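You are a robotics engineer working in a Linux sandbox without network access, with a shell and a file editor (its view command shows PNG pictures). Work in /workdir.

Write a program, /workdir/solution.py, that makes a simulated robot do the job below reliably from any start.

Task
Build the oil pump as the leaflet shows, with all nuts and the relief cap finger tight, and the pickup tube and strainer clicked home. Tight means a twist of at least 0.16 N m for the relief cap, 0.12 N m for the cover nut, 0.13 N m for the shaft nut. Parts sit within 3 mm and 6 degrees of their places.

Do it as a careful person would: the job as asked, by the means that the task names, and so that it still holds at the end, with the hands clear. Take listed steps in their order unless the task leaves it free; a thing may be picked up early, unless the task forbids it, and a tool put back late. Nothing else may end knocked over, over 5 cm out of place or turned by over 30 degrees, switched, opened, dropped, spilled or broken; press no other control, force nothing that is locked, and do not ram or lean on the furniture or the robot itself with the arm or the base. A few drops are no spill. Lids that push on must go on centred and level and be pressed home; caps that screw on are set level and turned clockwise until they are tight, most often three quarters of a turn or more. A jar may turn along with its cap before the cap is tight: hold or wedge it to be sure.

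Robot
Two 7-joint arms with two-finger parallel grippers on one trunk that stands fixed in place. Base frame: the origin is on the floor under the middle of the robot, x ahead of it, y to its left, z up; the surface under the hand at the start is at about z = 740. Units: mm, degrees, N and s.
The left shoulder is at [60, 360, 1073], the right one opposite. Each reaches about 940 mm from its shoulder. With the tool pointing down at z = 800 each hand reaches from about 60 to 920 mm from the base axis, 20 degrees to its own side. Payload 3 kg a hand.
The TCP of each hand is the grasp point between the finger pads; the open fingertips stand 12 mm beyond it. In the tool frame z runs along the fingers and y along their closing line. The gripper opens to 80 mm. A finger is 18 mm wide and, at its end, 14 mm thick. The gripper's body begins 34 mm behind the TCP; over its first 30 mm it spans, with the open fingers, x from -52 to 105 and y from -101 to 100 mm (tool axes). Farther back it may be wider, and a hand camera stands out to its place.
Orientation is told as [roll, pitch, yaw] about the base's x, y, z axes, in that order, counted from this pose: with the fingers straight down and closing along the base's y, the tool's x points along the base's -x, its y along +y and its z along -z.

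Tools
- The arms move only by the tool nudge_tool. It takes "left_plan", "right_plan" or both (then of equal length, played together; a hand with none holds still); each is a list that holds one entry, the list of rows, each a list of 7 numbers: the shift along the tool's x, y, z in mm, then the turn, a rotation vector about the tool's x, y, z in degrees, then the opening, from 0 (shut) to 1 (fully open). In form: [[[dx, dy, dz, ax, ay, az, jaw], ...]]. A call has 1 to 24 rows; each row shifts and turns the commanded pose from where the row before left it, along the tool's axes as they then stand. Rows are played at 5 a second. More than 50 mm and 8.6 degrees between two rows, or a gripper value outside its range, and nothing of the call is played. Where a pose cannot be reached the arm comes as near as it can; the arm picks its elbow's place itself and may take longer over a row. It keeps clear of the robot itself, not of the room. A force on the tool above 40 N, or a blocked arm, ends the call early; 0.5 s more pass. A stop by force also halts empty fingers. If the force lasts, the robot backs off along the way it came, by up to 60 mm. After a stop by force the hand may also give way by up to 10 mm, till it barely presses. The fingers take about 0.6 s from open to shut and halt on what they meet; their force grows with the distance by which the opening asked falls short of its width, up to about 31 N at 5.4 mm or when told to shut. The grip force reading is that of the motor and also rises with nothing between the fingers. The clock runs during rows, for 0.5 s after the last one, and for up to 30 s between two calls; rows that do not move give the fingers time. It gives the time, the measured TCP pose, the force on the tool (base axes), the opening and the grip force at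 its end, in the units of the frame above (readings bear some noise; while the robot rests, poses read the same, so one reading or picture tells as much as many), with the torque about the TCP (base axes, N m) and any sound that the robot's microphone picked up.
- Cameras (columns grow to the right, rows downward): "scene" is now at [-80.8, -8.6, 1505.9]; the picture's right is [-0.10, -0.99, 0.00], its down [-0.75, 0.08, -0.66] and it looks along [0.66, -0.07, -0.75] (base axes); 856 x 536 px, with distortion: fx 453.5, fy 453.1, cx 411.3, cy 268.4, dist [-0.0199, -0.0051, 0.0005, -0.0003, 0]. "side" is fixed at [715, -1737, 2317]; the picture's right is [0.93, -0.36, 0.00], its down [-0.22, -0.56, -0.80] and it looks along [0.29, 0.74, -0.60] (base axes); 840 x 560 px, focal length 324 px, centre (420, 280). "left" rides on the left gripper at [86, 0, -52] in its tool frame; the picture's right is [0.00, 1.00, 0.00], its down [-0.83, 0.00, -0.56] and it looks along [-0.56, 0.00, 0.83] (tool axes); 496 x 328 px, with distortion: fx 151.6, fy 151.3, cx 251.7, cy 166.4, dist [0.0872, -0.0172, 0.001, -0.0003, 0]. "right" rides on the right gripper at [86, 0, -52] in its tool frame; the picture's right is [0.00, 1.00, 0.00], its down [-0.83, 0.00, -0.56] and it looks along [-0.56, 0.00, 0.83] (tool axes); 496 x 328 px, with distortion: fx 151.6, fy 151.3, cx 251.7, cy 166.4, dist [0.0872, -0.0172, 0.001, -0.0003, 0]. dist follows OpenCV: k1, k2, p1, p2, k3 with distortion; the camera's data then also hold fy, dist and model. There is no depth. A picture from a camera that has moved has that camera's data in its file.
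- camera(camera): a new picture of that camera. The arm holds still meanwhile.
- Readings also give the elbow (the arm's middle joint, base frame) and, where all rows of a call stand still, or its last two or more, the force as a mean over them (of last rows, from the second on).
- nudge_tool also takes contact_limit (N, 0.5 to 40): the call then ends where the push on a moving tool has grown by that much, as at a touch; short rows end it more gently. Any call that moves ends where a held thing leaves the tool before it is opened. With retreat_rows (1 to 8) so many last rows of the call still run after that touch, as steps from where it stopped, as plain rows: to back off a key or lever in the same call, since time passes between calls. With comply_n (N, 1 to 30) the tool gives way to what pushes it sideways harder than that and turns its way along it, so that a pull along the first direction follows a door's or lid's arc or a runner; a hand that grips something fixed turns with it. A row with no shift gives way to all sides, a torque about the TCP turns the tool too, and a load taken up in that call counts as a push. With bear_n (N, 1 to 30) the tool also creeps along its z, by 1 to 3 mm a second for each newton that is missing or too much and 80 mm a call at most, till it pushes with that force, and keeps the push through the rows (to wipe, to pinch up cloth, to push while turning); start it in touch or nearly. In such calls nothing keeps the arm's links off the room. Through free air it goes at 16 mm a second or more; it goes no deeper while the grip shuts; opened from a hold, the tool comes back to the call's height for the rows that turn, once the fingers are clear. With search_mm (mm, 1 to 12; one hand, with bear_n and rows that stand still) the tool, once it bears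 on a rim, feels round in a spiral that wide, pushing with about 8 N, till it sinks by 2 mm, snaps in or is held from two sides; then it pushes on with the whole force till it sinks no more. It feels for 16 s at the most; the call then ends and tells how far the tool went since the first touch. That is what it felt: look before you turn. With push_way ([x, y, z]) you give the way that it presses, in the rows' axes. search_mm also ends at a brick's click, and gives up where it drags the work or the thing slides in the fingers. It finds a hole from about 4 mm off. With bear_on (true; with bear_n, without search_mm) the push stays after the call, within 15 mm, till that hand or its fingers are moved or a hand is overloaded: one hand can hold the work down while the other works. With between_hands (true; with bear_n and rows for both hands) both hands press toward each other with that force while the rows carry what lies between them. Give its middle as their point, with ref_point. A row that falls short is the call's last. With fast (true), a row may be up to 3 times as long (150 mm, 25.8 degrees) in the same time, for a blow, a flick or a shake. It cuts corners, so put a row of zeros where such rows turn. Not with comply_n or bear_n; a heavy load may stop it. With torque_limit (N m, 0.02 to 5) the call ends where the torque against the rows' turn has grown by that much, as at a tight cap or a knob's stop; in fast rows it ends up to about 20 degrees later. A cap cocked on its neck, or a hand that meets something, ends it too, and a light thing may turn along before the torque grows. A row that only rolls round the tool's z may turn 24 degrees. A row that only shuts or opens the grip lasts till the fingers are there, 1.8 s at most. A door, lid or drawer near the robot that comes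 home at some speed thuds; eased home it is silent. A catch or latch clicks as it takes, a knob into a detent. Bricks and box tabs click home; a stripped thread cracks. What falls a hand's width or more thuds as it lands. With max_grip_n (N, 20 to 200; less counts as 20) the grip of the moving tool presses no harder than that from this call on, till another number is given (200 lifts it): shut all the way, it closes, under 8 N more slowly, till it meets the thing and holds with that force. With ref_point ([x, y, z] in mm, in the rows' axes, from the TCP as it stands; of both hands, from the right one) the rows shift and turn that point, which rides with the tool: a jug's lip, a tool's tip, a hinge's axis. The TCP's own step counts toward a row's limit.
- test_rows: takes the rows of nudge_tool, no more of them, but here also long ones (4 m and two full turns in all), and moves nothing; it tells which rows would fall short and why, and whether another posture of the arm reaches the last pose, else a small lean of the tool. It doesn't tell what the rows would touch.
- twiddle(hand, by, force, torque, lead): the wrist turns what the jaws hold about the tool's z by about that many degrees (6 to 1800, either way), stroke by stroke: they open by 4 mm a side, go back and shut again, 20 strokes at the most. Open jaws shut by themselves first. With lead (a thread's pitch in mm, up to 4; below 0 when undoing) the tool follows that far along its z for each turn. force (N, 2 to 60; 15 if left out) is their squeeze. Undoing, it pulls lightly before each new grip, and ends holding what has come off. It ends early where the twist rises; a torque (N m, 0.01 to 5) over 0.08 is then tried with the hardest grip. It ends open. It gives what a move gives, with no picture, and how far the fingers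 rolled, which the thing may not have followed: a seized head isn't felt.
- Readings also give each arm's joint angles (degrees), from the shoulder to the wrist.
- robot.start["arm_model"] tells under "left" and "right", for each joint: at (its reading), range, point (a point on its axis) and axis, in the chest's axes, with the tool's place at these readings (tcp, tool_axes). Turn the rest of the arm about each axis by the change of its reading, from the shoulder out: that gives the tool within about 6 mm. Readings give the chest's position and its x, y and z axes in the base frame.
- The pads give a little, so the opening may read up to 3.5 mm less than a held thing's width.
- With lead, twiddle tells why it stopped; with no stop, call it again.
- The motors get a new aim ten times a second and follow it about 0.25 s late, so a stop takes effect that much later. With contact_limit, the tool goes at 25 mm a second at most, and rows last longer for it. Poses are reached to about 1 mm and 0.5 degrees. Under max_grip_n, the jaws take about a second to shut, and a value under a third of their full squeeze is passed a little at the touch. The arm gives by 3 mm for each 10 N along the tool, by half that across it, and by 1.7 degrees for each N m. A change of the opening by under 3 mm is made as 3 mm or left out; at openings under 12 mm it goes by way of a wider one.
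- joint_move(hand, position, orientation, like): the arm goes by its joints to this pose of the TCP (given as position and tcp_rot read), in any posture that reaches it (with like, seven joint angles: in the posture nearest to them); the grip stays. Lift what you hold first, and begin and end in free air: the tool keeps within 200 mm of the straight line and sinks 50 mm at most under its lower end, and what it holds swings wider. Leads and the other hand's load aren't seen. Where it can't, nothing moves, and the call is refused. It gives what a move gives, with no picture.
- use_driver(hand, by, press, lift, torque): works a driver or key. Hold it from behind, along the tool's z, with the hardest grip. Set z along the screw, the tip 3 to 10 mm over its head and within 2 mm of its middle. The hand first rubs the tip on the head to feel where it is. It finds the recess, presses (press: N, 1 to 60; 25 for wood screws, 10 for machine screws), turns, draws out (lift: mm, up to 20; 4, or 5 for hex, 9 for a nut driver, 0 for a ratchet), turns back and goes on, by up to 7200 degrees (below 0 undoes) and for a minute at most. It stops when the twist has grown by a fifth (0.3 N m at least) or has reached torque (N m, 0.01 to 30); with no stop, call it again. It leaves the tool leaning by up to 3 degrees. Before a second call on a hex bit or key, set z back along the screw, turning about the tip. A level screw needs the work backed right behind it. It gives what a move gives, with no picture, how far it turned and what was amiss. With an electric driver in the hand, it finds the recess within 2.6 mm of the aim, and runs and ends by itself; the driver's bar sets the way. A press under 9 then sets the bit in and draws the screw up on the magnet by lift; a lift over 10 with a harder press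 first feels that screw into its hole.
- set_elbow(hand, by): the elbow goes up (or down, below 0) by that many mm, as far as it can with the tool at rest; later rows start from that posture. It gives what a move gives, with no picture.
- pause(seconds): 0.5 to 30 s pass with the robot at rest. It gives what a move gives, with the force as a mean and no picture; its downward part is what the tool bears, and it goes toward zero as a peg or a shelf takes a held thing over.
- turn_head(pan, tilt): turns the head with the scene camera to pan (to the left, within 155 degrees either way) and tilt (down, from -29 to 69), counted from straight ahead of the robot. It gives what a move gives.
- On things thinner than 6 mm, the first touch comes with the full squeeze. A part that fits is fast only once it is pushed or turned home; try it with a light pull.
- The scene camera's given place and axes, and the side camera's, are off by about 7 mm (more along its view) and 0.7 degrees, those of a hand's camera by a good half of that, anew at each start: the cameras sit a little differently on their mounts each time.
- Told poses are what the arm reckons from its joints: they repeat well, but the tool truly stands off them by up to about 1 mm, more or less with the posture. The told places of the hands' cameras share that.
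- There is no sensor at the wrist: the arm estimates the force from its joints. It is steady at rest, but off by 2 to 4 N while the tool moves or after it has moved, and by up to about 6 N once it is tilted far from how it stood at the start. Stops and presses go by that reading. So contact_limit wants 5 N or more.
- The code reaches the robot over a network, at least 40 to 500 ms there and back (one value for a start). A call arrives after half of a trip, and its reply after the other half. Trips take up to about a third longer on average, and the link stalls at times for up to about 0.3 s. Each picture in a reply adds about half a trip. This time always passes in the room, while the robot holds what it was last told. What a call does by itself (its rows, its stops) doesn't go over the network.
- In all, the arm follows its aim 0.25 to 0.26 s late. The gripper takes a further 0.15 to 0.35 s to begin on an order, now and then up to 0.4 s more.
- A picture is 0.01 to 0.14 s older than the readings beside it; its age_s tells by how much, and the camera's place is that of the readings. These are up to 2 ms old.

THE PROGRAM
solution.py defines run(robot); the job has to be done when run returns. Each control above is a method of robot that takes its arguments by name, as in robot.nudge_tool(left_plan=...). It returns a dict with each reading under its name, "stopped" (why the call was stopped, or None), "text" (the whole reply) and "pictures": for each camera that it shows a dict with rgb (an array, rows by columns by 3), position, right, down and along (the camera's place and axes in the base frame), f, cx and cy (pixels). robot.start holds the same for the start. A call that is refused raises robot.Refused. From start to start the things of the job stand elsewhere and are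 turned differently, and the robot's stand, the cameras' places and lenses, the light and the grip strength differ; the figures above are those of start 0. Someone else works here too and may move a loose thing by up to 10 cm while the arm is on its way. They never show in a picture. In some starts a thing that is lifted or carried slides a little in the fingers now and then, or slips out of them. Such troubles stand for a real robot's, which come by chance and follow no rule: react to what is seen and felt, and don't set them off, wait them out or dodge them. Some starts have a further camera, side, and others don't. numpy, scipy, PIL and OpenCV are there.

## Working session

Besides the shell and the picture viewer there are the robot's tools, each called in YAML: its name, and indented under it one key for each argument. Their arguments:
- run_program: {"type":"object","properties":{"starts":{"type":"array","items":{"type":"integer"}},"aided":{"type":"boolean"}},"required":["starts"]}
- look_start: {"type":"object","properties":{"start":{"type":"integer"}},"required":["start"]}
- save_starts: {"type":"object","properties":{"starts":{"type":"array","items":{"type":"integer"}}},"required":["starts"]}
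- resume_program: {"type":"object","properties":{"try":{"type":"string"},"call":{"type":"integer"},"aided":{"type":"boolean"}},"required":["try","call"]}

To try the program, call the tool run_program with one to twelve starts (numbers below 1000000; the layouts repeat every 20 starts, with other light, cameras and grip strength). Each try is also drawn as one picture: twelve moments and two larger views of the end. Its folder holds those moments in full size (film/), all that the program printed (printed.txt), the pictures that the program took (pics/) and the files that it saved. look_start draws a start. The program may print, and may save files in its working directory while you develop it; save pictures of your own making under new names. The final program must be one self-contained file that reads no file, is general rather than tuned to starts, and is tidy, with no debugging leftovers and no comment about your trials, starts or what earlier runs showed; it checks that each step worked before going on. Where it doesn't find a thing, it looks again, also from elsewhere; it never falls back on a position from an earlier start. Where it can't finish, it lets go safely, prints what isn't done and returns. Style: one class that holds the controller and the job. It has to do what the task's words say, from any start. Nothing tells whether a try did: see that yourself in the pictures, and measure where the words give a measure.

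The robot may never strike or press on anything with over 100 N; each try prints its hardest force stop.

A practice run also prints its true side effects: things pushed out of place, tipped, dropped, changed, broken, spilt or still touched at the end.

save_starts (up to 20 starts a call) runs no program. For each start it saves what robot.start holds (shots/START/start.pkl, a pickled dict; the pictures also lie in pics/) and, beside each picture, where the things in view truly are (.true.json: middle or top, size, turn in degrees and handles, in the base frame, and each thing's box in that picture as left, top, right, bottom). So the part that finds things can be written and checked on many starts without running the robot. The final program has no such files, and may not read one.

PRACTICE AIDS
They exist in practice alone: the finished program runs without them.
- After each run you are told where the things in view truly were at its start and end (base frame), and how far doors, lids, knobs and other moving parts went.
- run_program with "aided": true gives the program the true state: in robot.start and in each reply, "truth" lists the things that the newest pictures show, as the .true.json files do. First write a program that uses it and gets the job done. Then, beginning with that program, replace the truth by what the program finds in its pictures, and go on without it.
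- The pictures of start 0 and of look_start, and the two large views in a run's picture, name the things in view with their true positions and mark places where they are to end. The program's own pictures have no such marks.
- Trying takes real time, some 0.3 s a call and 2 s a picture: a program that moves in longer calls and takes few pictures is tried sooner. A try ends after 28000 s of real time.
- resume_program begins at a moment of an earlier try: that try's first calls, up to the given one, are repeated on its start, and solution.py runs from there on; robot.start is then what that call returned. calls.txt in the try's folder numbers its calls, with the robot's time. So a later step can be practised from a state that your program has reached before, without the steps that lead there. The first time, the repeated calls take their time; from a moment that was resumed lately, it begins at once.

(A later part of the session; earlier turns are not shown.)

```bash
cd /workdir; ls; wc -l src/*.py; ls runs | tail -15; cat mk.sh
```

```text
dev
mk.sh
pics
runs
shots
solution.py
src
start0
v
   68 src/10_geom.py
  173 src/20_pic.py
   64 src/30_body.py
  349 src/40_parts.py
   92 src/45_close.py
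  169 src/50_room.py
  179 src/60_plan.py
  176 src/70_control.py
  111 src/75_find.py
  377 src/80_job.py
 1758 total
028_start118
028_start119
029_start115
030_start115
030_start119
030_start120
030_start122
030_start124
030_start126
030_start127
030_start128
030_start129
030_start130
030_start134
030_start138
#!/bin/bash
cd /workdir; cat src/[1-8]*.py "$@" > solution.py; python -c "import solution"
```

```bash
cd /workdir; cat src/10_geom.py src/20_pic.py src/30_body.py
```

```text
"""Builds the oil pump of the leaflet from the parts that lie on the bench.

Lengths are in mm, angles in degrees, forces in N; places are in the robot's base frame
unless a name or comment says otherwise.
"""
import functools
import itertools
from types import SimpleNamespace as Record

import cv2
import numpy as np
from scipy import ndimage
from scipy.spatial import ConvexHull
from scipy.spatial.transform import Rotation

TABLE = 740.0
UP = np.array([0.0, 0.0, 1.0])
HANDS = ("left", "right")


# --------------------------------------------------------------------------- geometry

def turned(vector):
    """The rotation matrix of a rotation vector."""
    return cv2.Rodrigues(np.radians(np.asarray(vector, float)))[0]


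def turn_between(a, b):
    """The rotation vector, in the axes of a, that turns orientation a into b."""
    return Rotation.from_matrix(a.T @ b).as_rotvec(degrees=True)


def about_z(angle):
    return turned([0, 0, angle])


def tool_axes(yaw, pitch=0.0, roll=0.0):
    """The tool's axes as columns. A pitch below 0 swings the fingers away from the camera."""
    return about_z(yaw) @ turned([0, pitch, 0]) @ turned([roll, 0, 0]) @ np.diag([-1.0, 1.0, -1.0])


def heading(angle):
    """Level unit vectors at these angles."""
    a = np.radians(angle)
    return np.stack([np.cos(a), np.sin(a), np.zeros_like(a)], -1)


def bearing(vector):
    return float(np.degrees(np.arctan2(vector[1], vector[0])))


def wrap(angle, period=360.0):
    return (angle + period / 2) % period - period / 2


def apart(a, b):
    """The level distance of two places."""
    return float(np.hypot(a[0] - b[0], a[1] - b[1]))


def at_height(place, z):
    return np.array([place[0], place[1], z], float)


def placed(pose, points):
    """Points given in the frame (x, y, yaw) of a thing, in the base frame."""
    return np.asarray(points, float) @ about_z(pose[2]).T + [pose[0], pose[1], 0.0]


# --------------------------------------------------------------------------- pictures

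def make_view(picture, tool=None):
    """A picture with its camera and its colour maps; tool gives the axes of a hand that bears it."""
    rgb = picture["rgb"].astype(np.float32)
    view = Record(rgb=rgb, tool=tool,
                  told_place=np.array(picture["position"], float),
                  told_axes=np.array([picture["right"], picture["down"], picture["along"]], float),
                  focal=np.array([picture["f"], picture.get("fy", picture["f"])]),
                  centre=np.array([picture["cx"], picture["cy"]]),
                  dist=np.array(picture.get("dist", np.zeros(5)), float),
                  clear=np.ones(rgb.shape[:2], np.float32))
    view.place, view.axes = view.told_place, view.told_axes
    return view


def remount(view, error):
    """Corrects a hand camera for its mounting error (shift and turn in the tool's axes)."""
    view.place = view.told_place + view.tool @ error[:3]
    view.axes = view.told_axes @ turned(view.tool @ error[3:]).T


def project(view, points):
    """The pixels of points; points behind or far beside the camera land outside the picture."""
    local = (np.asarray(points, float) - view.place) @ view.axes.T
    depth = np.maximum(local[..., 2], 1e-3)
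    x, y = local[..., 0] / depth, local[..., 1] / depth
    r2 = np.minimum(x * x + y * y, 4.0)
    k1, k2, p1, p2, k3 = view.dist
    gain = 1 + r2 * (k1 + r2 * (k2 + r2 * k3))
    bent = np.stack([x * gain + 2 * p1 * x * y + p2 * (r2 + 2 * x * x),
                     y * gain + p1 * (r2 + 2 * y * y) + 2 * p2 * x * y], -1)
    return np.clip(bent * view.focal + view.centre, -3000, 3000)


def sample(image, pixels, outside=0.0):
    """The image's values at pixels of any shape."""
    flat = pixels.reshape(-1, 2).astype(np.float32)
    grid = np.resize(flat, (len(flat) // 1024 + 1, 1024, 2))
    values = cv2.remap(image, grid, None, cv2.INTER_LINEAR, borderValue=(outside,) * 4)
    return values.reshape(-1, *image.shape[2:])[:len(flat)].reshape(pixels.shape[:-1] + image.shape[2:])


def level_grid(centre, half_x, half_y, step, z):
    """Points on a level grid, indexed by x, then y."""
    xs, ys = np.arange(-half_x, half_x + step / 2, step), np.arange(-half_y, half_y + step / 2, step)
    return np.stack(np.broadcast_arrays(centre[0] + xs[:, None], centre[1] + ys[None], z), -1)


def ramp(value, zero, one):
    return np.clip((value - zero) / (one - zero), 0, 1).astype(np.float32)


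def add_colour_maps(view):
    """Adds the maps that tell the materials apart; all are relative to the bench's own colour."""
    logs = np.log(cv2.GaussianBlur(view.rgb, (0, 0), 0.7) + 6)
    red, green, blue = logs[..., 0], logs[..., 1], logs[..., 2]
    greenness, warmth, light = green - (red + blue) / 2, red - blue, logs.mean(-1)
    bench = (greenness > 0.09) & (np.abs(warmth + 0.1) < 0.25)
    if bench.mean() < 0.02:
        bench = greenness >= np.quantile(greenness, 0.9)
    view.bench_colour = np.median(view.rgb[bench], 0)
    view.green = greenness / np.median(greenness[bench])
    view.warm = warmth - np.median(warmth[bench]) - 0.12
    view.light = light - np.median(light[bench])
    view.orange = red - green - np.median((red - green)[bench]) - 0.21
    view.maps = {"grey": ramp(view.green, 0.8, 0.3) * ramp(np.abs(view.warm), 0.4, 0.2),
                 "wood": ramp(view.warm, 0.02, 0.2),
                 "warm": ramp(view.warm, 0.15, 0.5),
                 "blue": ramp(view.warm, -0.3, -0.65)}
    view.thing = np.maximum(ramp(view.green, 0.8, 0.3), view.maps["warm"])
    return view


def find_pattern(image, grid, pattern, half, yaws, noise):
    """The pose (x, y, yaw) at which a pattern best correlates with an image over a level grid."""
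    step = grid[1, 0, 0] - grid[0, 0, 0]
    radius = step * np.ceil(np.hypot(*half) / step)
    offsets = level_grid((0, 0), radius, radius, step, 0.0)
    image, best = image.astype(np.float32), (None, -1.0)
    for yaw in yaws:
        own = offsets @ about_z(yaw)
        window = ((np.abs(own[..., 0]) <= half[0]) & (np.abs(own[..., 1]) <= half[1])).astype(np.float32)
        window /= window.sum()
        values = pattern(own)
        values = values - (values * window).sum()
        kernel = values * window / np.sqrt((values ** 2 * window).sum())
        variance = cv2.filter2D(image ** 2, -1, window) - cv2.filter2D(image, -1, window) ** 2
        match = cv2.filter2D(image, -1, kernel.astype(np.float32)) / np.sqrt(np.maximum(variance, 0) + noise ** 2)
        if match.max() > best[1]:
            best = np.array([*grid.reshape(-1, 3)[match.argmax(), :2], yaw]), float(match.max())
    return best


def circle(x, y, z, radius, count=24):
    """An outline: rows of place, outward direction and tangent."""
    out = heading(np.arange(count) * 360.0 / count)
    return np.stack([[x, y, z] + radius * out, out, np.cross(UP, out)], 1)


def rectangle(half_x, half_y, z, corner, step=6.0):
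    """The straight parts of a rounded rectangle's outline."""
    rows = []
    for angle, (reach, half) in zip((0, 90, 180, 270), ((half_x, half_y), (half_y, half_x)) * 2):
        out, along = heading(angle), heading(angle + 90)
        rows += [(reach * out + s * along + z * UP, out, along)
                 for s in np.linspace(corner - half, half - corner, int(2 * (half - corner) / step) + 1)]
    return np.array(rows)


def hole(*arguments):
    """A circle whose inside is the empty side."""
    return circle(*arguments) * [[1], [-1], [1]]


def outline_at(pose, outline):
    moved = outline @ about_z(pose[2]).T
    moved[:, 0, :2] += pose[:2]
    return moved


def find_edges(view, image, outline, reach):
    """Where, across each point of an outline, the image falls most steeply outward.

    Returns the edge's pixels, its normals in the picture and how far the image falls per pixel.
    """
    pixels = project(view, outline[:, 0])
    along = project(view, outline[:, 0] + 0.1 * outline[:, 2]) - pixels
    normals = along[:, ::-1] * [1, -1] / (np.linalg.norm(along, axis=1, keepdims=True) + 1e-9)
    outward = project(view, outline[:, 0] + 0.1 * outline[:, 1]) - pixels
    normals *= np.sign((normals * outward).sum(1, keepdims=True))
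    steps = np.arange(-reach - 2, reach + 2.01, 0.25)
    across = pixels[:, None] + steps[:, None] * normals[:, None]
    profile = sample(image, across)
    fall, steps = (profile[:, :-6] - profile[:, 6:]) / 1.5, steps[3:-3]
    best = np.argmax(fall * np.exp(-0.5 * (steps / reach) ** 2), 1)
    peak = np.take_along_axis(fall, best[:, None], 1)
    near = np.abs(steps - steps[best, None]) < 1.6
    weights = np.maximum(fall - 0.6 * peak, 0) * near + 1e-9 * near
    offset = (weights * steps).sum(1) / weights.sum(1)
    seen = sample(view.clear, across[:, ::4]).min(1) > 0.99
    return pixels + offset[:, None] * normals, normals, np.where(seen, peak[:, 0], np.nan)


def fit_outlines(views, images, outlines, start, spread, reaches, contrast):
    """Finds the parameters for which outlines(parameters), one for each view, lie on the images' edges.

    spread is how far each parameter is expected to be off. Returns the parameters and the share
    of the visible outline that found its edge.
    """
    start, spread = np.array(start, float), np.array(spread, float)
    found = start.copy()

    def misses(parameters):
        return np.concatenate([((project(view, outline[:, 0]) - pixels) * normals).sum(1) for
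                               view, outline, (pixels, normals, _) in zip(views, outlines(parameters), edges)])

    for reach in reaches:
        edges = [find_edges(*row, reach) for row in zip(views, images, outlines(found))]
        fall = np.concatenate([edge[2] for edge in edges])
        trust = ramp(np.nan_to_num(fall), 0.3 * contrast, contrast)
        miss = misses(found)
        slope = np.stack([(misses(found + 0.01 * step) - miss) / 0.01 for step in np.diag(spread)], 1)
        change = np.zeros(len(found))
        for width in (reach, reach / 2, reach / 4, reach / 4):
            weight = trust / (1 + ((miss + slope @ change) / width) ** 2) / 0.5 ** 2
            change = -np.linalg.solve(slope.T * weight @ slope + np.eye(len(found)),
                                      slope.T * weight @ miss + (found - start) / spread)
        found += change * spread
    on_edge = (np.abs(misses(found)) < 1.0) & (trust > 0.3)
    return found, on_edge.sum() / max(np.isfinite(fall).sum(), 0.3 * len(fall))


# --------------------------------------------------------------------------- the pump's body
# Its frame has the origin in the middle of the gasket and x toward the relief valve.

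FACE = 780.3
DOWEL_HOLES = ((-54.0, 0.0), (54.0, -9.0))
STUDS = ((57.0, 39.0), (-57.0, -39.0), (-57.0, 39.0), (57.0, -39.0))
LONG_SHAFT, SHORT_SHAFT = (-17.5, 0.0), (17.5, 0.0)
RELIEF, PORT = (98.0, 0.0), (15.0, 33.0)
CAVITY = ((*LONG_SHAFT, 21.8), (*SHORT_SHAFT, 21.8), (6.0, 24.2, 10.0), (0.0, -21.4, 8.0))


def in_cavity(points, margin=0.0):
    return np.any([np.hypot(points[..., 0] - x, points[..., 1] - y) < r + margin for x, y, r in CAVITY], 0)


def gasket_outline():
    cavity = np.concatenate([hole(x, y, FACE, r, int(2 * r)) for x, y, r in CAVITY])
    rim = [row for row in cavity if sum(apart(row[0], c) < c[2] + 2.5 for c in CAVITY) == 1]
    return np.concatenate([rectangle(69.6, 51.4, FACE, 10), rim] + [hole(*h, FACE, 5.3, 10) for h in DOWEL_HOLES])


GASKET = gasket_outline()


def gasket_image(view):
    return (view.rgb[..., 1] - 0.7 * view.rgb[..., 0]) / view.bench_colour[1]


def gasket_pattern(points):
    inside = (np.abs(points[..., 0]) < 69.6) & (np.abs(points[..., 1]) < 51.4)
    holes = np.any([np.hypot(points[..., 0] - x, points[..., 1] - y) < 5.3 for x, y in DOWEL_HOLES + STUDS], 0)
    return np.where(inside, np.where(in_cavity(points) | holes, -0.3, 1.0), 0.0)


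def find_gasket(view, centre, half):
    """The rough pose of the body, but for half a turn, and how well it matches the picture."""
    grid = level_grid(centre, *half, 3.0, FACE)
    image = np.minimum(sample(gasket_image(view), project(view, grid), 0.5), 1.6)
    return find_pattern(image, grid, gasket_pattern, (81, 63), range(0, 180, 4), 0.05)


def gasket_pose(view, body, reach):
    """The body's exact pose, which lies within reach of the given one, and the share of the gasket that was found."""
    if reach:
        rough = find_gasket(view, body, (reach + 90, reach + 90))[0]
        body = [*rough[:2], body[2] + wrap(rough[2] - body[2], 180)]
    return fit_outlines([view], [gasket_image(view)], lambda pose: [outline_at(pose, GASKET)], body, (5, 5, 3),
                        (6, 4, 3, 2, 2), 0.08)


def calibrate(views, body):
    """The mounting error of a hand's camera and the body's pose, from several views of the gasket."""
    def outlines(parameters):
        for view in views:
            remount(view, parameters[3:])
        return [outline_at(parameters[:3], GASKET)] * len(views)

    images = [gasket_image(view) for view in views]
    fits = [fit_outlines(views, images, outlines, [*np.add(body, (0, 0, half)), 0, 0, 0, 0, 0, 0],
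                         [10, 10, 3, 4, 4, 4, 0.5, 0.5, 0.5], (12, 9, 6, 4, 3, 2, 2), 0.08) for half in (0, 180)]
    found, share = max(fits, key=lambda fit: fit[1])
    return found[3:], found[:3], share
```

```bash
cd /workdir; cat src/40_parts.py
```

```text
# --------------------------------------------------------------------------- the loose parts
# A part's frame has the origin under its foot and z up its axis. Its shape is a list of convex pieces.

def drum(z0, z1, radius, top_radius=None, corners=20, x=0.0, y=0.0):
    ring = heading(np.arange(corners) * 360.0 / corners)
    return np.vstack([radius * ring + [x, y, z0], (top_radius or radius) * ring + [x, y, z1]])


def hexagon(z0, z1, across_flats):
    """A hexagon with its corners on the x axis, so that fingers closing along y meet its flats."""
    return drum(z0, z1, across_flats / np.sqrt(3), corners=6)


def block(low, high):
    return np.array(list(itertools.product(*zip(low, high))), float)


def slab(half_x, half_y, corner, z0, z1):
    return np.vstack([drum(z0, z1, corner, corners=8, x=sx * (half_x - corner), y=sy * (half_y - corner))
                      for sx in (-1, 1) for sy in (-1, 1)])


def teeth(z0, z1):
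    return [drum(z0, z1, 13)] + [block((10, -2.2, z0), (21, 2.2, z1)) @ about_z(36 * k).T for k in range(10)]


def kind(count, colour, shape, grip=(0, 0, 0, 0), period=0, flats=10, seen=None, shaft=None, light=(-9, 9),
         hue=(-9, 9), lies=(), across=0, crown=None):
    """A kind of part.

    grip: the height of the TCP over its foot, the width that reads, and the openings to take it and to let it go.
    across: the turn of the hand that takes it. flats: the turn between two ways to take it.
    crown: the height at which fingertips that are set on it come to rest.
    period: the turn after which its silhouette is the same (0: round).
    seen: the pieces that show their own colour when it stands, as polished flanks mirror the bench;
    shaft: such a flank in front of them. light, hue: the ranges of its mean brightness and hue.
    lies: the tilts at which it can rest when it has fallen over.
    """
    corners = np.vstack(shape)
    return Record(count=count, colour=colour, shape=shape, period=period, flats=flats, seen=seen, shaft=shaft,
                  light=light, hue=hue, lies=lies, across=across, hold=(grip[0] - PAD) * UP, width=grip[1],
                  opening=grip[2], release=grip[3], height=corners[:, 2].max(), crown=crown or corners[:, 2].max(),
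                  radius=np.hypot(corners[:, 0], corners[:, 1]).max())


RACK = 14.0  # the height of the wooden rack, in whose holes the dowels stand
IN_RACK = TABLE + 4  # the floor of those holes
PROPPED = (64, 90.5)  # the tube's tilts with one end on the rack
PAD = 4.0  # how far beyond the TCP a part's hold lies
BRASS, COPPER = (0.0, 0.27), (0.3, 0.7)
KINDS = {
    "rack": kind(1, "wood", [block((-105, -65, 0), (105, 65, RACK))], period=180),
    "dowel": kind(2, "grey", [drum(0, 42, 5)], (42, 8.8, 30, 17), seen=[drum(40, 42, 4.7)], lies=(90,)),
    "short gear": kind(1, "grey", [drum(8, 32, 20.5), drum(0, 66, 7)], (64, 13.5, 36, 24), period=36,
                       seen=[drum(30, 32, 17.5), drum(64, 66, 7)], shaft=[drum(32, 56, 7)], lies=(90, 113)),
    "long gear": kind(1, "grey", [drum(8, 32, 20.5), drum(0, 85, 7), drum(85, 100, 5)], (69, 13.5, 36, 24), period=36,
                      seen=[drum(30, 32, 17.5), drum(84, 100, 5.5)], shaft=[drum(32, 76, 7)], lies=(90, 103)),
    "plunger": kind(1, "warm", [drum(0, 26, 8)], (31, 14.3, 36, 24), hue=BRASS, lies=(90,)),
    "spring": kind(1, "blue", [drum(0, 36, 7.5)], (38, 13.5, 36, 24), lies=(90,)),
    "relief cap": kind(1, "grey", [hexagon(0, 21, 30), drum(21, 31, 14, 12)], (23, 29.5, 52, 43), period=60, flats=60,
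                       seen=[hexagon(19, 21, 30), drum(21, 31, 14, 12)], light=(-9, -0.35), lies=(90, 180)),
    "cover": kind(1, "grey", [slab(70, 52, 8, 0, 10), block((-33, -16, 10), (33, 16, 22)), drum(10, 24, 13, x=15, y=33)],
                  (25, 65.5, 80, 80), period=180, flats=180, light=(0.1, 9), across=90, crown=22),
    "bush": kind(2, "warm", [drum(0, 17, 10), drum(17, 25, 13)], (30, 25, 46, 36), hue=COPPER, lies=(80, 180)),
    "cover nut": kind(4, "grey", [drum(0, 3, 11), hexagon(3, 11, 16)], (16.5, 15.5, 38, 26), flats=60,
                      light=(-0.3, 9), lies=(110, 180)),
    "drive gear": kind(1, "grey", [drum(0, 10, 32), drum(10, 20, 15)], (24, 29.6, 50, 40), light=(-9, -0.15), lies=(180,)),
    "shaft nut": kind(1, "warm", [drum(0, 3, 13), hexagon(3, 11, 19)], (16.5, 18.5, 42, 31), flats=60, hue=BRASS,
                      lies=(110, 180)),
    "tube": kind(1, "warm", [drum(0, 60, 9), drum(13, 16, 13), drum(60, 72, 9, 26.5), drum(72, 82, 26.5)],
                 (81, 52, 76, 68), hue=BRASS, lies=(77.1, 180)),
    "strainer": kind(1, "grey", [drum(0, 12, 29)], (14, 56.7, 78, 74), light=(0.0, 9)),
}


def make_part(name, middle, yaw=0.0, tilt=0.0, floor=TABLE):
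    """A part that rests on the floor with the middle of its axis over a place; its axis leans toward yaw."""
    axes = about_z(yaw) @ turned([0, tilt, 0])
    lowest = (np.vstack(KINDS[name].shape) @ axes[2]).min()
    foot = at_height(np.asarray(middle[:2]) - axes[:2, 2] * KINDS[name].height / 2, floor - lowest)
    return Record(name=name, kind=KINDS[name], foot=foot, axes=axes, yaw=yaw, tilt=tilt, floor=floor, score=0.0)


def along_axis(part, height):
    return part.foot + height * part.axes[:, 2]


def middle_of(part):
    return along_axis(part, part.kind.height / 2)


def pieces_of(part, pieces=None):
    return [piece @ part.axes.T + part.foot for piece in pieces or part.kind.shape]


def frame_round(view, pieces, margin):
    """The corner and shape of a window that holds the pieces' picture."""
    pixels = project(view, np.vstack(pieces))
    low = np.floor(pixels.min(0) - margin)
    return low, tuple(np.minimum(np.ceil(pixels.max(0) + margin - low).astype(int) + 1, 600)[::-1])


def silhouette(view, pieces, low, shape):
    """The share of each pixel of a window that the pieces cover."""
    fine = np.zeros((3 * shape[0], 3 * shape[1]), np.uint8)
    for piece in pieces:
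        corners = np.rint(((project(view, piece) - low) * 3 + 1) * 16).astype(np.int32)
        cv2.fillConvexPoly(fine, cv2.convexHull(corners), 255, 8, 4)
    return cv2.resize(fine, shape[::-1], interpolation=cv2.INTER_AREA).astype(np.float32) / 255


def window(image, low, shape):
    """The part of an image that begins at a corner; beyond the picture it is 0."""
    shift = np.array([[1, 0, -low[0]], [0, 1, -low[1]]], np.float32)
    return cv2.warpAffine(image, shift, shape[::-1], flags=cv2.INTER_NEAREST)


def outline_mask(view, pieces):
    """The pixels that convex pieces cover in a picture, with some to spare."""
    covered = np.zeros(view.clear.shape, np.uint8)
    for piece in pieces:
        cv2.fillConvexPoly(covered, cv2.convexHull(project(view, piece).astype(np.int32)), 1)
    return cv2.dilate(covered, np.ones((7, 7), np.uint8)) > 0


def hide(view, pieces):
    """Marks what convex pieces cover in a picture."""
    view.clear[outline_mask(view, pieces)] = 0


def discount_rack(view, rack):
    """Takes the wood of the rack out of a view's map of warm things."""
    region = outline_mask(view, pieces_of(rack)) & (view.warm > 0.15)
    if region.any():
        warm, orange = view.warm[region], view.orange[region]
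        unlike = np.hypot(np.maximum(warm - np.clip(np.median(warm), 0.3, 0.55), 0),
                          1.5 * (orange - np.clip(np.median(orange), 0.12, 0.27)))
        view.maps["warm"][region] *= ramp(unlike, 0.08, 0.22)


def match_part(views, part, reach, seen=None, band=3.0):
    """Shifts a part by up to reach to where its silhouettes match the views best, and scores it (1: perfectly)."""
    seen = seen or (part.kind.seen if part.tilt == 0 else None)
    pieces = pieces_of(part, seen)
    anchor = np.mean([piece.mean(0) for piece in pieces], 0)
    shifts = level_grid((0, 0), reach, reach, min(reach / 12, 1.5), 0.0)
    total, weights = np.full(shifts.shape[:2], 0.0), 0.01
    for view in views:
        blur = band * view.focal[0] / max((anchor - view.place) @ view.axes[2], 30.0)
        low, shape = frame_round(view, pieces, 2 * blur + 2)
        mask, care = silhouette(view, pieces, low, shape), window(view.clear, low, shape)
        shown = (mask * care).sum() / (mask.sum() + 1e-6)
        if shown < 0.6:
            continue
        if seen:
            care *= 1 - np.maximum(silhouette(view, pieces_of(part), low, shape) - mask, 0) * 0.7
        if seen and part.kind.shaft:
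            care *= 1 - silhouette(view, pieces_of(part, part.kind.shaft), low, shape)
        rim = (cv2.GaussianBlur(mask, (0, 0), 0.7) - cv2.GaussianBlur(mask, (0, 0), blur + 0.7)) * care
        inner, outer = np.maximum(rim, 0), np.maximum(-rim, 0)
        kernel = inner / (inner.sum() + 1e-6) - outer / (outer.sum() + 1e-6)
        moves = project(view, anchor + shifts) - project(view, anchor)
        pad = int(min(np.abs(moves).max(), 80)) + 2
        image = window(view.maps[part.kind.colour], low - pad, (shape[0] + 2 * pad, shape[1] + 2 * pad))
        weight = (shown * (view.place - anchor)[2] / np.linalg.norm(view.place - anchor)) ** 2
        total += weight * sample(cv2.matchTemplate(image, kernel, cv2.TM_CCORR), moves + pad)
        weights += weight
    peak = np.maximum(total - (total.max() - 0.03 * weights), 0)
    peak *= np.linalg.norm(shifts - shifts.reshape(-1, 3)[total.argmax()], axis=-1) < 4
    found = Record(**vars(part))
    found.foot = part.foot + np.tensordot(peak, shifts, 2) / peak.sum()
    found.score = float(total.max() / weights)
    return found


def colour_fit(views, part):
    """How well (0 to 1) the brightness and hue at a part's place suit its kind."""
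    sums, pieces = np.full(4, 1e-6), pieces_of(part)
    for view in views:
        low, shape = frame_round(view, pieces, 1)
        mask = silhouette(view, pieces, low, shape) * window(view.maps[part.kind.colour] * view.clear, low, shape)
        sums += [mask.sum()] + [(mask * window(m, low, shape)).sum() for m in (view.light, view.warm, view.orange)]
    light, hue = sums[1] / sums[0], sums[3] / sums[2]
    off = max(part.kind.light[0] - light, light - part.kind.light[1], 0) / 0.5
    if part.kind.colour == "warm":
        off += max(part.kind.hue[0] - hue, hue - part.kind.hue[1], 0) / 0.15
    return max(1 - off, 0.3)


def views_of(views, place, count):
    """The views that show a place most steeply."""
    def slant(view):
        return apart(view.place, place) / (view.place[2] - place[2])

    showing = sorted((view for view in views if sample(view.clear, project(view, place)) > 0.99), key=slant)
    return [view for view in showing[:count] if slant(view) < max(1.3, slant(showing[0]) + 0.2)]


def best_pose(views, name, near, reach, tilts, floor=TABLE):
    """The best match of a kind near a place, over these tilts and all turns that show."""
    period, trials = KINDS[name].period, []
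    for tilt in tilts:
        step = 15 if tilt % 180 else 6
        yaws = range(0, 360, step) if tilt % 180 else range(0, period, step) if period > 36 else [0]
        found = max((match_part(views, make_part(name, near, yaw, tilt, floor), reach) for yaw in yaws),
                    key=lambda part: part.score)
        if len(yaws) > 1:
            found = max((match_part(views, make_part(name, middle_of(found), found.yaw + turn, tilt, floor), 5)
                         for turn in np.linspace(-step, step, 9) * 0.67), key=lambda part: part.score)
        trials.append(found)
    found = max(trials, key=lambda part: part.score)
    found.score *= colour_fit(views, found)
    return found


def agreed(views, images, grid, slant, unseen):
    """The mean of the two lowest values that the views' images show at each point of a level grid.

    Views count only where they look down at no more than slant.
    """
    lowest, second = np.full((2,) + grid.shape[:2], 2.0, np.float32)
    for view, image in zip(views, images):
        near = np.linalg.norm(grid - view.place, axis=-1) * np.cos(np.radians(slant)) < view.place[2] - TABLE
        seen = sample(np.where(view.clear > 0, image, np.float32(9)), project(view, grid[near]), 9.0)
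        seen[seen > 1] = 2
        second[near] = np.minimum(second[near], np.maximum(lowest[near], seen))
        lowest[near] = np.minimum(lowest[near], seen)
    return np.where(lowest > 1, unseen, np.where(second > 1, lowest, (lowest + second) / 2))


def covers(pieces, place, margin):
    """Whether a place lies within a margin of the pieces, seen from above."""
    outline = cv2.convexHull(np.vstack(pieces)[:, :2].astype(np.float32))
    return cv2.pointPolygonTest(outline, (float(place[0]), float(place[1])), True) > -margin


def survey_grid(z):
    return level_grid((600, -100), 420, 700, 2.0, z)


def map_bench(views):
    """The cells of the survey grid on the open bench, and convex pieces for the leaflet and the box behind it."""
    def square(cells):
        return np.ones((cells, cells), np.uint8)

    def footprint(points):
        return ((np.abs(points[..., 1]) < 210) & (points[..., 0] > 0)).astype(float)

    grid = survey_grid(TABLE)
    free = (agreed(views, [view.thing for view in views], grid + 3 * UP, 68, 1) < 0.5).astype(np.uint8)
    labels = ndimage.label(cv2.morphologyEx(free, cv2.MORPH_OPEN, square(9)))[0]
    largest = (labels == 1 + np.argmax(np.bincount(labels.ravel())[1:])).astype(np.uint8)
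    corners = cv2.boxPoints(cv2.minAreaRect(cv2.findNonZero(largest)))
    top = cv2.fillConvexPoly(np.zeros_like(free), corners.astype(np.int32), 1)
    taken = top * (1 - free)
    stand = find_pattern(taken[150:], grid[150:], footprint, (60, 250), np.arange(-24, 25, 1.5), 0.2)[0]
    own = (grid - at_height(stand, 0)) @ about_z(stand[2])
    behind = (own[..., 0] > -6) & (np.abs(own[..., 1]) < 216)
    labels = ndimage.label(cv2.morphologyEx(taken * (~behind & (own[..., 0] > -20)), cv2.MORPH_OPEN, square(29)))[0]
    boxes = np.unique(labels[(labels > 0) & (own[..., 0] > 115)])
    walls = [placed(stand, [(x, y, TABLE + z) for x, z in ((0, 0), (93, 268), (195, 0)) for y in (-211, 211)])]
    walls += [grid[labels == label] + 200 * UP for label in boxes]
    return (cv2.erode(top * ~np.isin(labels, boxes), square(9)) > 0) & ~behind, walls


def spots(views, colour, bench):
    """The lumps of a colour on the bench: middle, radius of the circle that fits in, and the views that show it."""
    heights, images = (6, 20, 32, 45), [view.maps[colour] for view in views]
    slices = np.array([agreed(views, images, survey_grid(TABLE + height), 55, 0) for height in heights])
    blobs = ndimage.binary_fill_holes((cv2.GaussianBlur(slices.max(0), (0, 0), 0.8) > 0.4) & bench)
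    depth = cv2.GaussianBlur(ndimage.distance_transform_edt(blobs).astype(np.float32) * 2, (0, 0), 1.0)
    peaks = (depth > 1.5) & (depth > cv2.dilate(depth, np.ones((9, 9), np.uint8)) - 0.8)
    labels, count = ndimage.label(ndimage.binary_dilation(peaks, iterations=2))
    for label in range(1, count + 1):
        cells = labels == label
        place = survey_grid(TABLE + heights[np.argmax(slices[:, cells].mean(1))])[cells].mean(0)
        radius, near = depth[cells].max(), views_of(views, place, 6)
        ring = place + (1.5 * radius + 12) * heading(np.arange(0, 360, 15))
        round_it = np.median([sample(view.maps[colour], project(view, ring)) for view in near] or [np.ones(24)], 0)
        if round_it.mean() < (0.7 if radius > 35 else 0.4):
            yield Record(colour=colour, place=place, radius=radius, views=near)


def candidates(spot, name, fallen, rack):
    """The best matches of a kind at a lump, standing or fallen, for each floor that it may have there."""
    sort, floors, tilts = KINDS[name], [TABLE], KINDS[name].lies if fallen else (0,)
    if sort.colour != spot.colour or not tilts or not sort.radius / 4 - 2 < spot.radius < sort.radius + 12:
        return
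    if rack and covers(pieces_of(rack), spot.place, 0):
        floors = [IN_RACK] * (name == "dowel" and not fallen) + [TABLE + RACK] + [TABLE] * (name == "tube")
    if rack and name == "tube" and fallen and covers(pieces_of(rack), spot.place, sort.height):
        tilts += PROPPED
    reach = 12 + sort.height / 2 * (sort.height > 60) if fallen else max(12, sort.radius / 3)
    for rank, floor in enumerate(floors):
        found = best_pose(spot.views[:4 if fallen else 6], name, spot.place, reach, tilts, floor)
        found.score -= 0.05 * rank + 0.13 * (fallen and "gear" in name)
        yield found


def reconsidered(views, part):
    """A part that was taken to stand, or the same as a fallen one if that matches much better."""
    if not (part.kind.lies and 0.52 < part.score < 0.7):
        return part
    middle = middle_of(part)
    fallen = best_pose(views_of(views, middle, 4), part.name, middle, 12, part.kind.lies, part.floor)
    return fallen if fallen.score > part.score + 0.12 else part


def rack_among(parts):
    return next((part for part in parts if part.name == "rack"), None)


def find_parts(views, wanted, known, pump, bench):
    """The known parts and those of the wanted kinds that the views show on the bench beside them and the pump."""
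    found, wanted, taken = list(known), list(wanted), []

    def explain(pieces):
        taken.append(pieces)
        for view in views:
            hide(view, pieces)

    def trials(lumps, names, fallen):
        return [part for spot in lumps if not any(covers(shape, spot.place, 3) for shape in taken)
                for name in sorted(set(names) & set(wanted)) for part in candidates(spot, name, fallen, rack_among(found))]

    def accept(parts, least):
        for part in sorted(parts, key=lambda part: -part.score):
            if part.score > least and part.name in wanted and not any(covers(shape, middle_of(part), 3) for shape in taken):
                wanted.remove(part.name)
                found.append(part)
                if part.name != "rack":
                    explain(pieces_of(part))

    if "rack" in wanted:
        accept(trials(spots(views, "wood", bench), ["rack"], False), 0.35)
        for view in views if rack_among(found) else ():
            discount_rack(view, rack_among(found))
    for pieces in [pump] + [pieces_of(part) for part in known if part.name != "rack"]:
        explain(pieces)
    lumps = [spot for colour in sorted({KINDS[name].colour for name in wanted}) for spot in spots(views, colour, bench)]
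    if rack_among(found) and "dowel" in wanted:
        seeds = pieces_of(rack_among(found), [level_grid((0, 0), 100, 60, 20.0, 46.0).reshape(-1, 3)])[0]
        lumps += [Record(colour="grey", place=seed, radius=4, views=views_of(views, seed, 6)) for seed in seeds]
    accept(trials(lumps, ["cover"], False), 0.35)
    accept(trials(lumps, ["tube"], True), 0.5)
    accept([reconsidered(views, part) for part in trials(lumps, set(KINDS) - {"cover"}, False)], 0.52)
    accept(trials(lumps, KINDS, False) + trials(lumps, KINDS, True), 0.22)
    return found
```

```bash
cd /workdir; cat src/45_close.py src/50_room.py
```

```text
# --------------------------------------------------------------------------- a part from close by

def cover_outline(z):
    holes = [hole(*place, z + 10, 5.7, 12) for place in STUDS] + [hole(*place, z + 10, 5.4, 12) for place in DOWEL_HOLES]
    bores = [hole(*place, z + 22, 10.2) for place in (LONG_SHAFT, SHORT_SHAFT)] + [hole(*PORT, z + 24, 9.3)]
    return np.concatenate([rectangle(70, 52, z + 10, 10)] + holes + bores)


def best_of(views, parts, reach, seen=None):
    return max((match_part(views, part, reach, seen, 2.0) for part in parts), key=lambda part: part.score)


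def variants(part, turns):
    return [make_part(part.name, middle_of(part), part.yaw + turn, part.tilt, part.floor) for turn in turns]


def hexagon_yaw(view, part):
    """The turn of a nut, from how sharply the picture changes across the edges of its top."""
    yaws, share = np.arange(0.0, 60.0, 2.0), np.linspace(0.08, 0.92, 9)[:, None]
    corners = (part.kind.shape[1][0, 0] - 0.3) * heading(yaws[:, None] + np.arange(0, 361, 60))
    edges = corners[:, :-1, None] * (1 - share) + corners[:, 1:, None] * share
    pixels = project(view, along_axis(part, part.kind.height) + edges)
    along = pixels[:, :, -1:] - pixels[:, :, :1]
    along /= np.linalg.norm(along, axis=-1, keepdims=True)
    across, image = along[..., ::-1] * [1, -1], np.dstack([view.light, view.maps[part.kind.colour]])
    change = [sum(np.linalg.norm(sample(image, pixels + k * across + 0.6 * way)
                                 - sample(image, pixels + k * across - 0.6 * way), axis=-1) for k in (-0.6, 0, 0.6))
              for way in (across, along)]
    energy = (np.sqrt(change[0]) - np.sqrt(change[1])).sum((1, 2))
    return bearing(np.maximum(energy - np.median(energy), 0) ** 2 @ heading(6 * yaws)) / 6


def slot_pose(view, part):
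    """The place and turn of the drive gear's slot."""
    def darkness(points):
        return -ramp(np.maximum(np.linalg.norm(points, axis=-1) - 7.4, np.abs(points[..., 1]) - 5.4), 0.4, -0.4)

    grid = level_grid(part.foot, 16, 16, 0.4, part.foot[2] + part.kind.height - 0.5)
    image = sample(view.light, project(view, grid))
    return find_pattern(np.minimum(image, np.median(image)), grid, darkness, (10, 10), np.arange(0, 180, 1.5), 0.02)[0]


def cover_pose(views, pose, z, spread):
    """The pose of the cover with its foot at this height, and the share of its outline that was found."""
    outline = cover_outline(z)
    return fit_outlines(views, [view.light for view in views], lambda pose: [outline_at(pose, outline)] * len(views),
                        pose, spread, (6, 4, 3, 2, 2), 0.1)


def covered_pose(view, body, reach, seats):
    """As gasket_pose, for a body that bears the cover and, on that, the parts of these seats."""
    if reach:
        grid = level_grid(body, reach + 90, reach + 90, 3.0, FACE + 10)
        rough = find_pattern(sample(view.maps["grey"], project(view, grid)), grid,
                             lambda points: 1.0 * (np.abs(points[..., :2]) < (70, 52)).all(-1), (85, 67),
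                             body[2] + np.arange(-45, 46, 3), 0.1)
        body = rough[0]
    hide(view, [placed(body, piece) for seat in seats for piece in seat.pieces])
    return cover_pose([view], body, FACE + 0.2, (4, 4, 3))


def refine(view, part):
    """A part's exact place and turn from a picture taken close above it."""
    if part.tilt % 180:
        for step in (3.0, 1.0):
            part = best_of([view], variants(part, step * np.arange(-3, 4)), 8)
        return part
    seen = teeth(31, 32) if part.kind.period == 36 else None
    turns = np.arange(0, part.kind.period, 3.0 if seen else 2.0) if part.kind.period in (36, 60) else [0]
    found = best_of([view], variants(part, turns), 8, seen)
    pose = np.array([*found.foot[:2], found.yaw])
    if "nut" in part.name:
        pose[2] = hexagon_yaw(view, found)
    elif part.name == "drive gear":
        pose = slot_pose(view, found)
    elif part.name == "cover":
        pose = max((cover_pose([view], pose + [0, 0, half], part.floor, (4, 4, 3)) for half in (0, 180)),
                   key=lambda fit: fit[1])[0]
    return Record(**{**vars(make_part(part.name, pose, pose[2], part.tilt, part.floor)), "score": found.score})


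def recognise(view, part, others):
    """As refine, but a part that matches poorly is also sought further off and lying otherwise, beside the others."""
    found = refine(view, part)
    if found.score < 0.8:
        hide(view, [piece for other in others if other.name != "rack" for piece in pieces_of(other)])
        best = max((best_pose([view], part.name, middle_of(part), 20, [tilt], part.floor)
                    for tilt in {0, part.tilt, *part.kind.lies}), key=lambda trial: trial.score + 0.1 * (trial.tilt == part.tilt))
        if best.score > found.score and (best.tilt != part.tilt or apart(middle_of(best), middle_of(found)) > 4):
            return refine(view, best)
    return found

# --------------------------------------------------------------------------- room for the gripper
# A pose of the tool is an array of x, y, z, yaw, pitch and roll. Its yaw follows the wrist beyond a half turn.

SIDE = {"left": 1, "right": -1}
CAMERA = np.array([86.0, 0.0, -52.0])
HAND_PIECES = [block((-21, -101, -64), (21, 101, -34.5)), block((-33, -101, -110), (33, 101, -50)),
               block((-53, -17, -110), (-21, 17, -44)), block((21, -22, -85), (106, 22, -44)),
               drum(-270, -110, 58, corners=10)]
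BODY_PIECES = ([slab(70, 52, 8, TABLE, FACE), drum(TABLE, FACE, 18, x=RELIEF[0]), drum(FACE, 790.1, 12, x=RELIEF[0])]
               + [drum(FACE, 803, 5, x=x, y=y) for x, y in STUDS])


def pose_at(place, yaw, pitch=0.0, roll=0.0):
    return np.array([*place, yaw, pitch, roll], float)


def axes_of(pose):
    return tool_axes(*pose[3:])


def pose_with(place, axes, near=0.0):
    """The pose of a tool with these axes, with the yaw that is nearest to a given one."""
    rest = axes @ tool_axes(0)
    yaw, roll = np.degrees(np.arctan2([rest[1, 0], rest[2, 1]], [rest[0, 0], rest[2, 2]]))
    return pose_at(place, near + wrap(yaw - near), -np.degrees(np.arcsin(np.clip(rest[2, 0], -1, 1))), roll)


def shifted(pose, shift):
    return pose + [*shift, 0, 0, 0]


def lifted(pose, z):
    return pose_at(at_height(pose, z), *pose[3:])


def yawed(pose, angle):
    return pose + [0, 0, 0, angle, 0, 0]


def steps_along(poses, length, turn):
    """The poses, with so many more between them that no step is longer or turns further than this."""
    path = [poses[0]]
    for a, b in zip(poses, poses[1:]):
        count = max(np.linalg.norm((b - a)[:3]) / length, np.linalg.norm((b - a)[3:]) / turn)
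        path += list(np.linspace(a, b, int(np.ceil(count - 1e-9)) + 1)[1:])
    return path


def nearest_between(a, b, pose):
    """The pose on the line from a to b whose place is nearest to that of a third one."""
    way = (b - a)[:3]
    return a + (b - a) * ((pose - a)[:3] @ way) / (way @ way + 1e-9)


def row_between(a, b, opening):
    return [*axes_of(a).T @ (b - a)[:3], *turn_between(axes_of(a), axes_of(b)), opening / 80]


def shoulder(hand):
    return np.array([60.0, 360.0 * SIDE[hand], 1073.0])


def strain(hand, pose):
    """How awkward a pose is for an arm; infinite where the arm's length or its last joint rule it out."""
    fingers = axes_of(pose)[:, 2]
    out = pose[:3] - 207 * fingers - shoulder(hand)
    stretch = np.hypot(np.linalg.norm(np.cross(out, fingers)) - 88, out @ fingers)
    twist = SIDE[hand] * (pose[3] - bearing(out))
    if not (190 < stretch < 716 and -195 < twist < 105):
        return np.inf
    return float(ramp(stretch, 560, 716) ** 2 + 4 * ramp(stretch, 300, 190) ** 2) + 0.4 * ((twist + 45) / 150) ** 4


def swing(hand, start, goal, pull):
    """Poses on an arc round the shoulder from one pose to another, drawn in by pull where the arm has room."""
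    centre = shoulder(hand)
    ends = [(apart(end, centre) - np.clip(apart(end, centre) - 400, 0, pull), bearing(end[:3] - centre), *end[2:])
            for end in (start, goal)]
    return [np.array([*(centre + reach * heading(angle))[:2], *rest])
            for reach, angle, *rest in np.linspace(*ends, int(abs(ends[0][1] - ends[1][1]) / 25) + 2)]


def finger_pieces(opening, sides=(1, -1)):
    """The fingers in the tool's frame."""
    y = opening / 2
    tip = block((-9, y, -8), (9, y + 14, 12))
    shank = np.vstack([block((-9, y + 4, -6), (9, y + 17, -6)), block((-11, y + 16, -35), (11, y + 33, -35))])
    return [piece * [1, side, 1] for piece in (tip, shank) for side in sides]


def skin(pieces, step):
    """Points about a step apart on the faces of convex pieces."""
    points = list(pieces)
    for piece in pieces:
        for a, b, c in piece[ConvexHull(piece).simplices]:
            count = int(np.ptp([a, b, c], axis=0).max() / step * 1.5) + 1
            u, v = np.array(np.triu_indices(count + 1))[..., None] / count
            points.append(a + v * (b - a) + u * (c - b))
    points = np.vstack(points)
    return points[np.unique(np.rint(points / step), axis=0, return_index=True)[1]]


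FINGER_SKIN = skin(finger_pieces(0, [1]), 3.5)
HAND_SKIN = np.vstack([skin(HAND_PIECES[:4], 8), skin(HAND_PIECES[4:], 25)])


def finger_points(opening):
    finger = FINGER_SKIN + [0, opening / 2, 0]
    return np.vstack([finger, finger * [1, -1, 1]])


def gripper_points(opening):
    return np.vstack([finger_points(opening), HAND_SKIN])


def hull(corners, margin=0.0):
    """A convex obstacle, as its faces and its box."""
    faces = np.unique(ConvexHull(corners).equations.round(5), axis=0) - [0, 0, 0, margin]
    return Record(faces=faces, low=corners.min(0) - margin, high=corners.max(0) + margin)


def solid(corners, margin=0.0):
    """A convex obstacle that reaches down to the bench."""
    return hull(np.vstack([corners, corners * [1, 1, 0] + (TABLE - 20) * UP]), margin)


def gaps(points, pose, solids, horizon=20.0):
    """The gaps, up to the horizon, from points in the tool's frame to each solid and, last, to the bench."""
    points = points @ axes_of(pose).T + pose[:3]
    points = points[np.argsort(points[:, 2])]
    low, high, found = points.min(0) - horizon, points.max(0) + horizon, [horizon]
    for body in solids:
        if (body.low < high).all() and (body.high > low).all():
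            near = points[:np.searchsorted(points[:, 2], body.high[2] + horizon)]
            near = near[((near > body.low - horizon) & (near < body.high + horizon)).all(1)]
            if len(near):
                found.append((near @ body.faces[:, :3].T + body.faces[:, 3]).max(1).min())
    return np.array(found + [points[0, 2] - TABLE])


def crowding(points, pose, solids):
    """How tight the room is at a pose; infinite where something is touched."""
    found = gaps(points, pose, solids)
    return np.inf if found[:-1].min() < 1.5 or found[-1] < 0.5 else float(np.exp((4 - found[:-1]) / 3).sum())


def hide_gripper(view, opening, load=()):
    """Marks what the gripper and the pieces that it holds cover in its own camera's picture."""
    palm = [block((-21, y, -36), (21, y + 50, -34.5)) for y in range(-100, 100, 50)]
    hide(view, [piece @ view.tool.T + view.tcp for piece in finger_pieces(opening) + palm + list(load)])
    view.clear[-22:] = 0


def grip_pose(part, yaw, pitch=0.0, roll=0.0):
    """The pose at which the tool takes a part, with the fingertips clear of what it rests on.

    On a lying part the tool rolls about the part's axis.
    """
    axes = turned(roll * part.axes[:, 2]) @ tool_axes(yaw, pitch) if part.tilt % 180 else tool_axes(yaw, pitch, roll)
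    place = part.foot + part.axes @ part.kind.hold - PAD * axes[:, 2]
    tips = part.floor + 1.5 if part.tilt else part.foot[2] + part.kind.hold[2] + PAD - 12
    place[2] = max(place[2], tips + np.abs(axes[2]) @ [9, part.kind.opening / 2 + 14, 12])
    return pose_with(place, axes, yaw)


def turns_to(yaw, period):
    """All yaws of the wrist that are a whole number of periods from this one."""
    return wrap(yaw, period) + period * np.arange(-(270 // period) - 1, 270 // period + 2)
```

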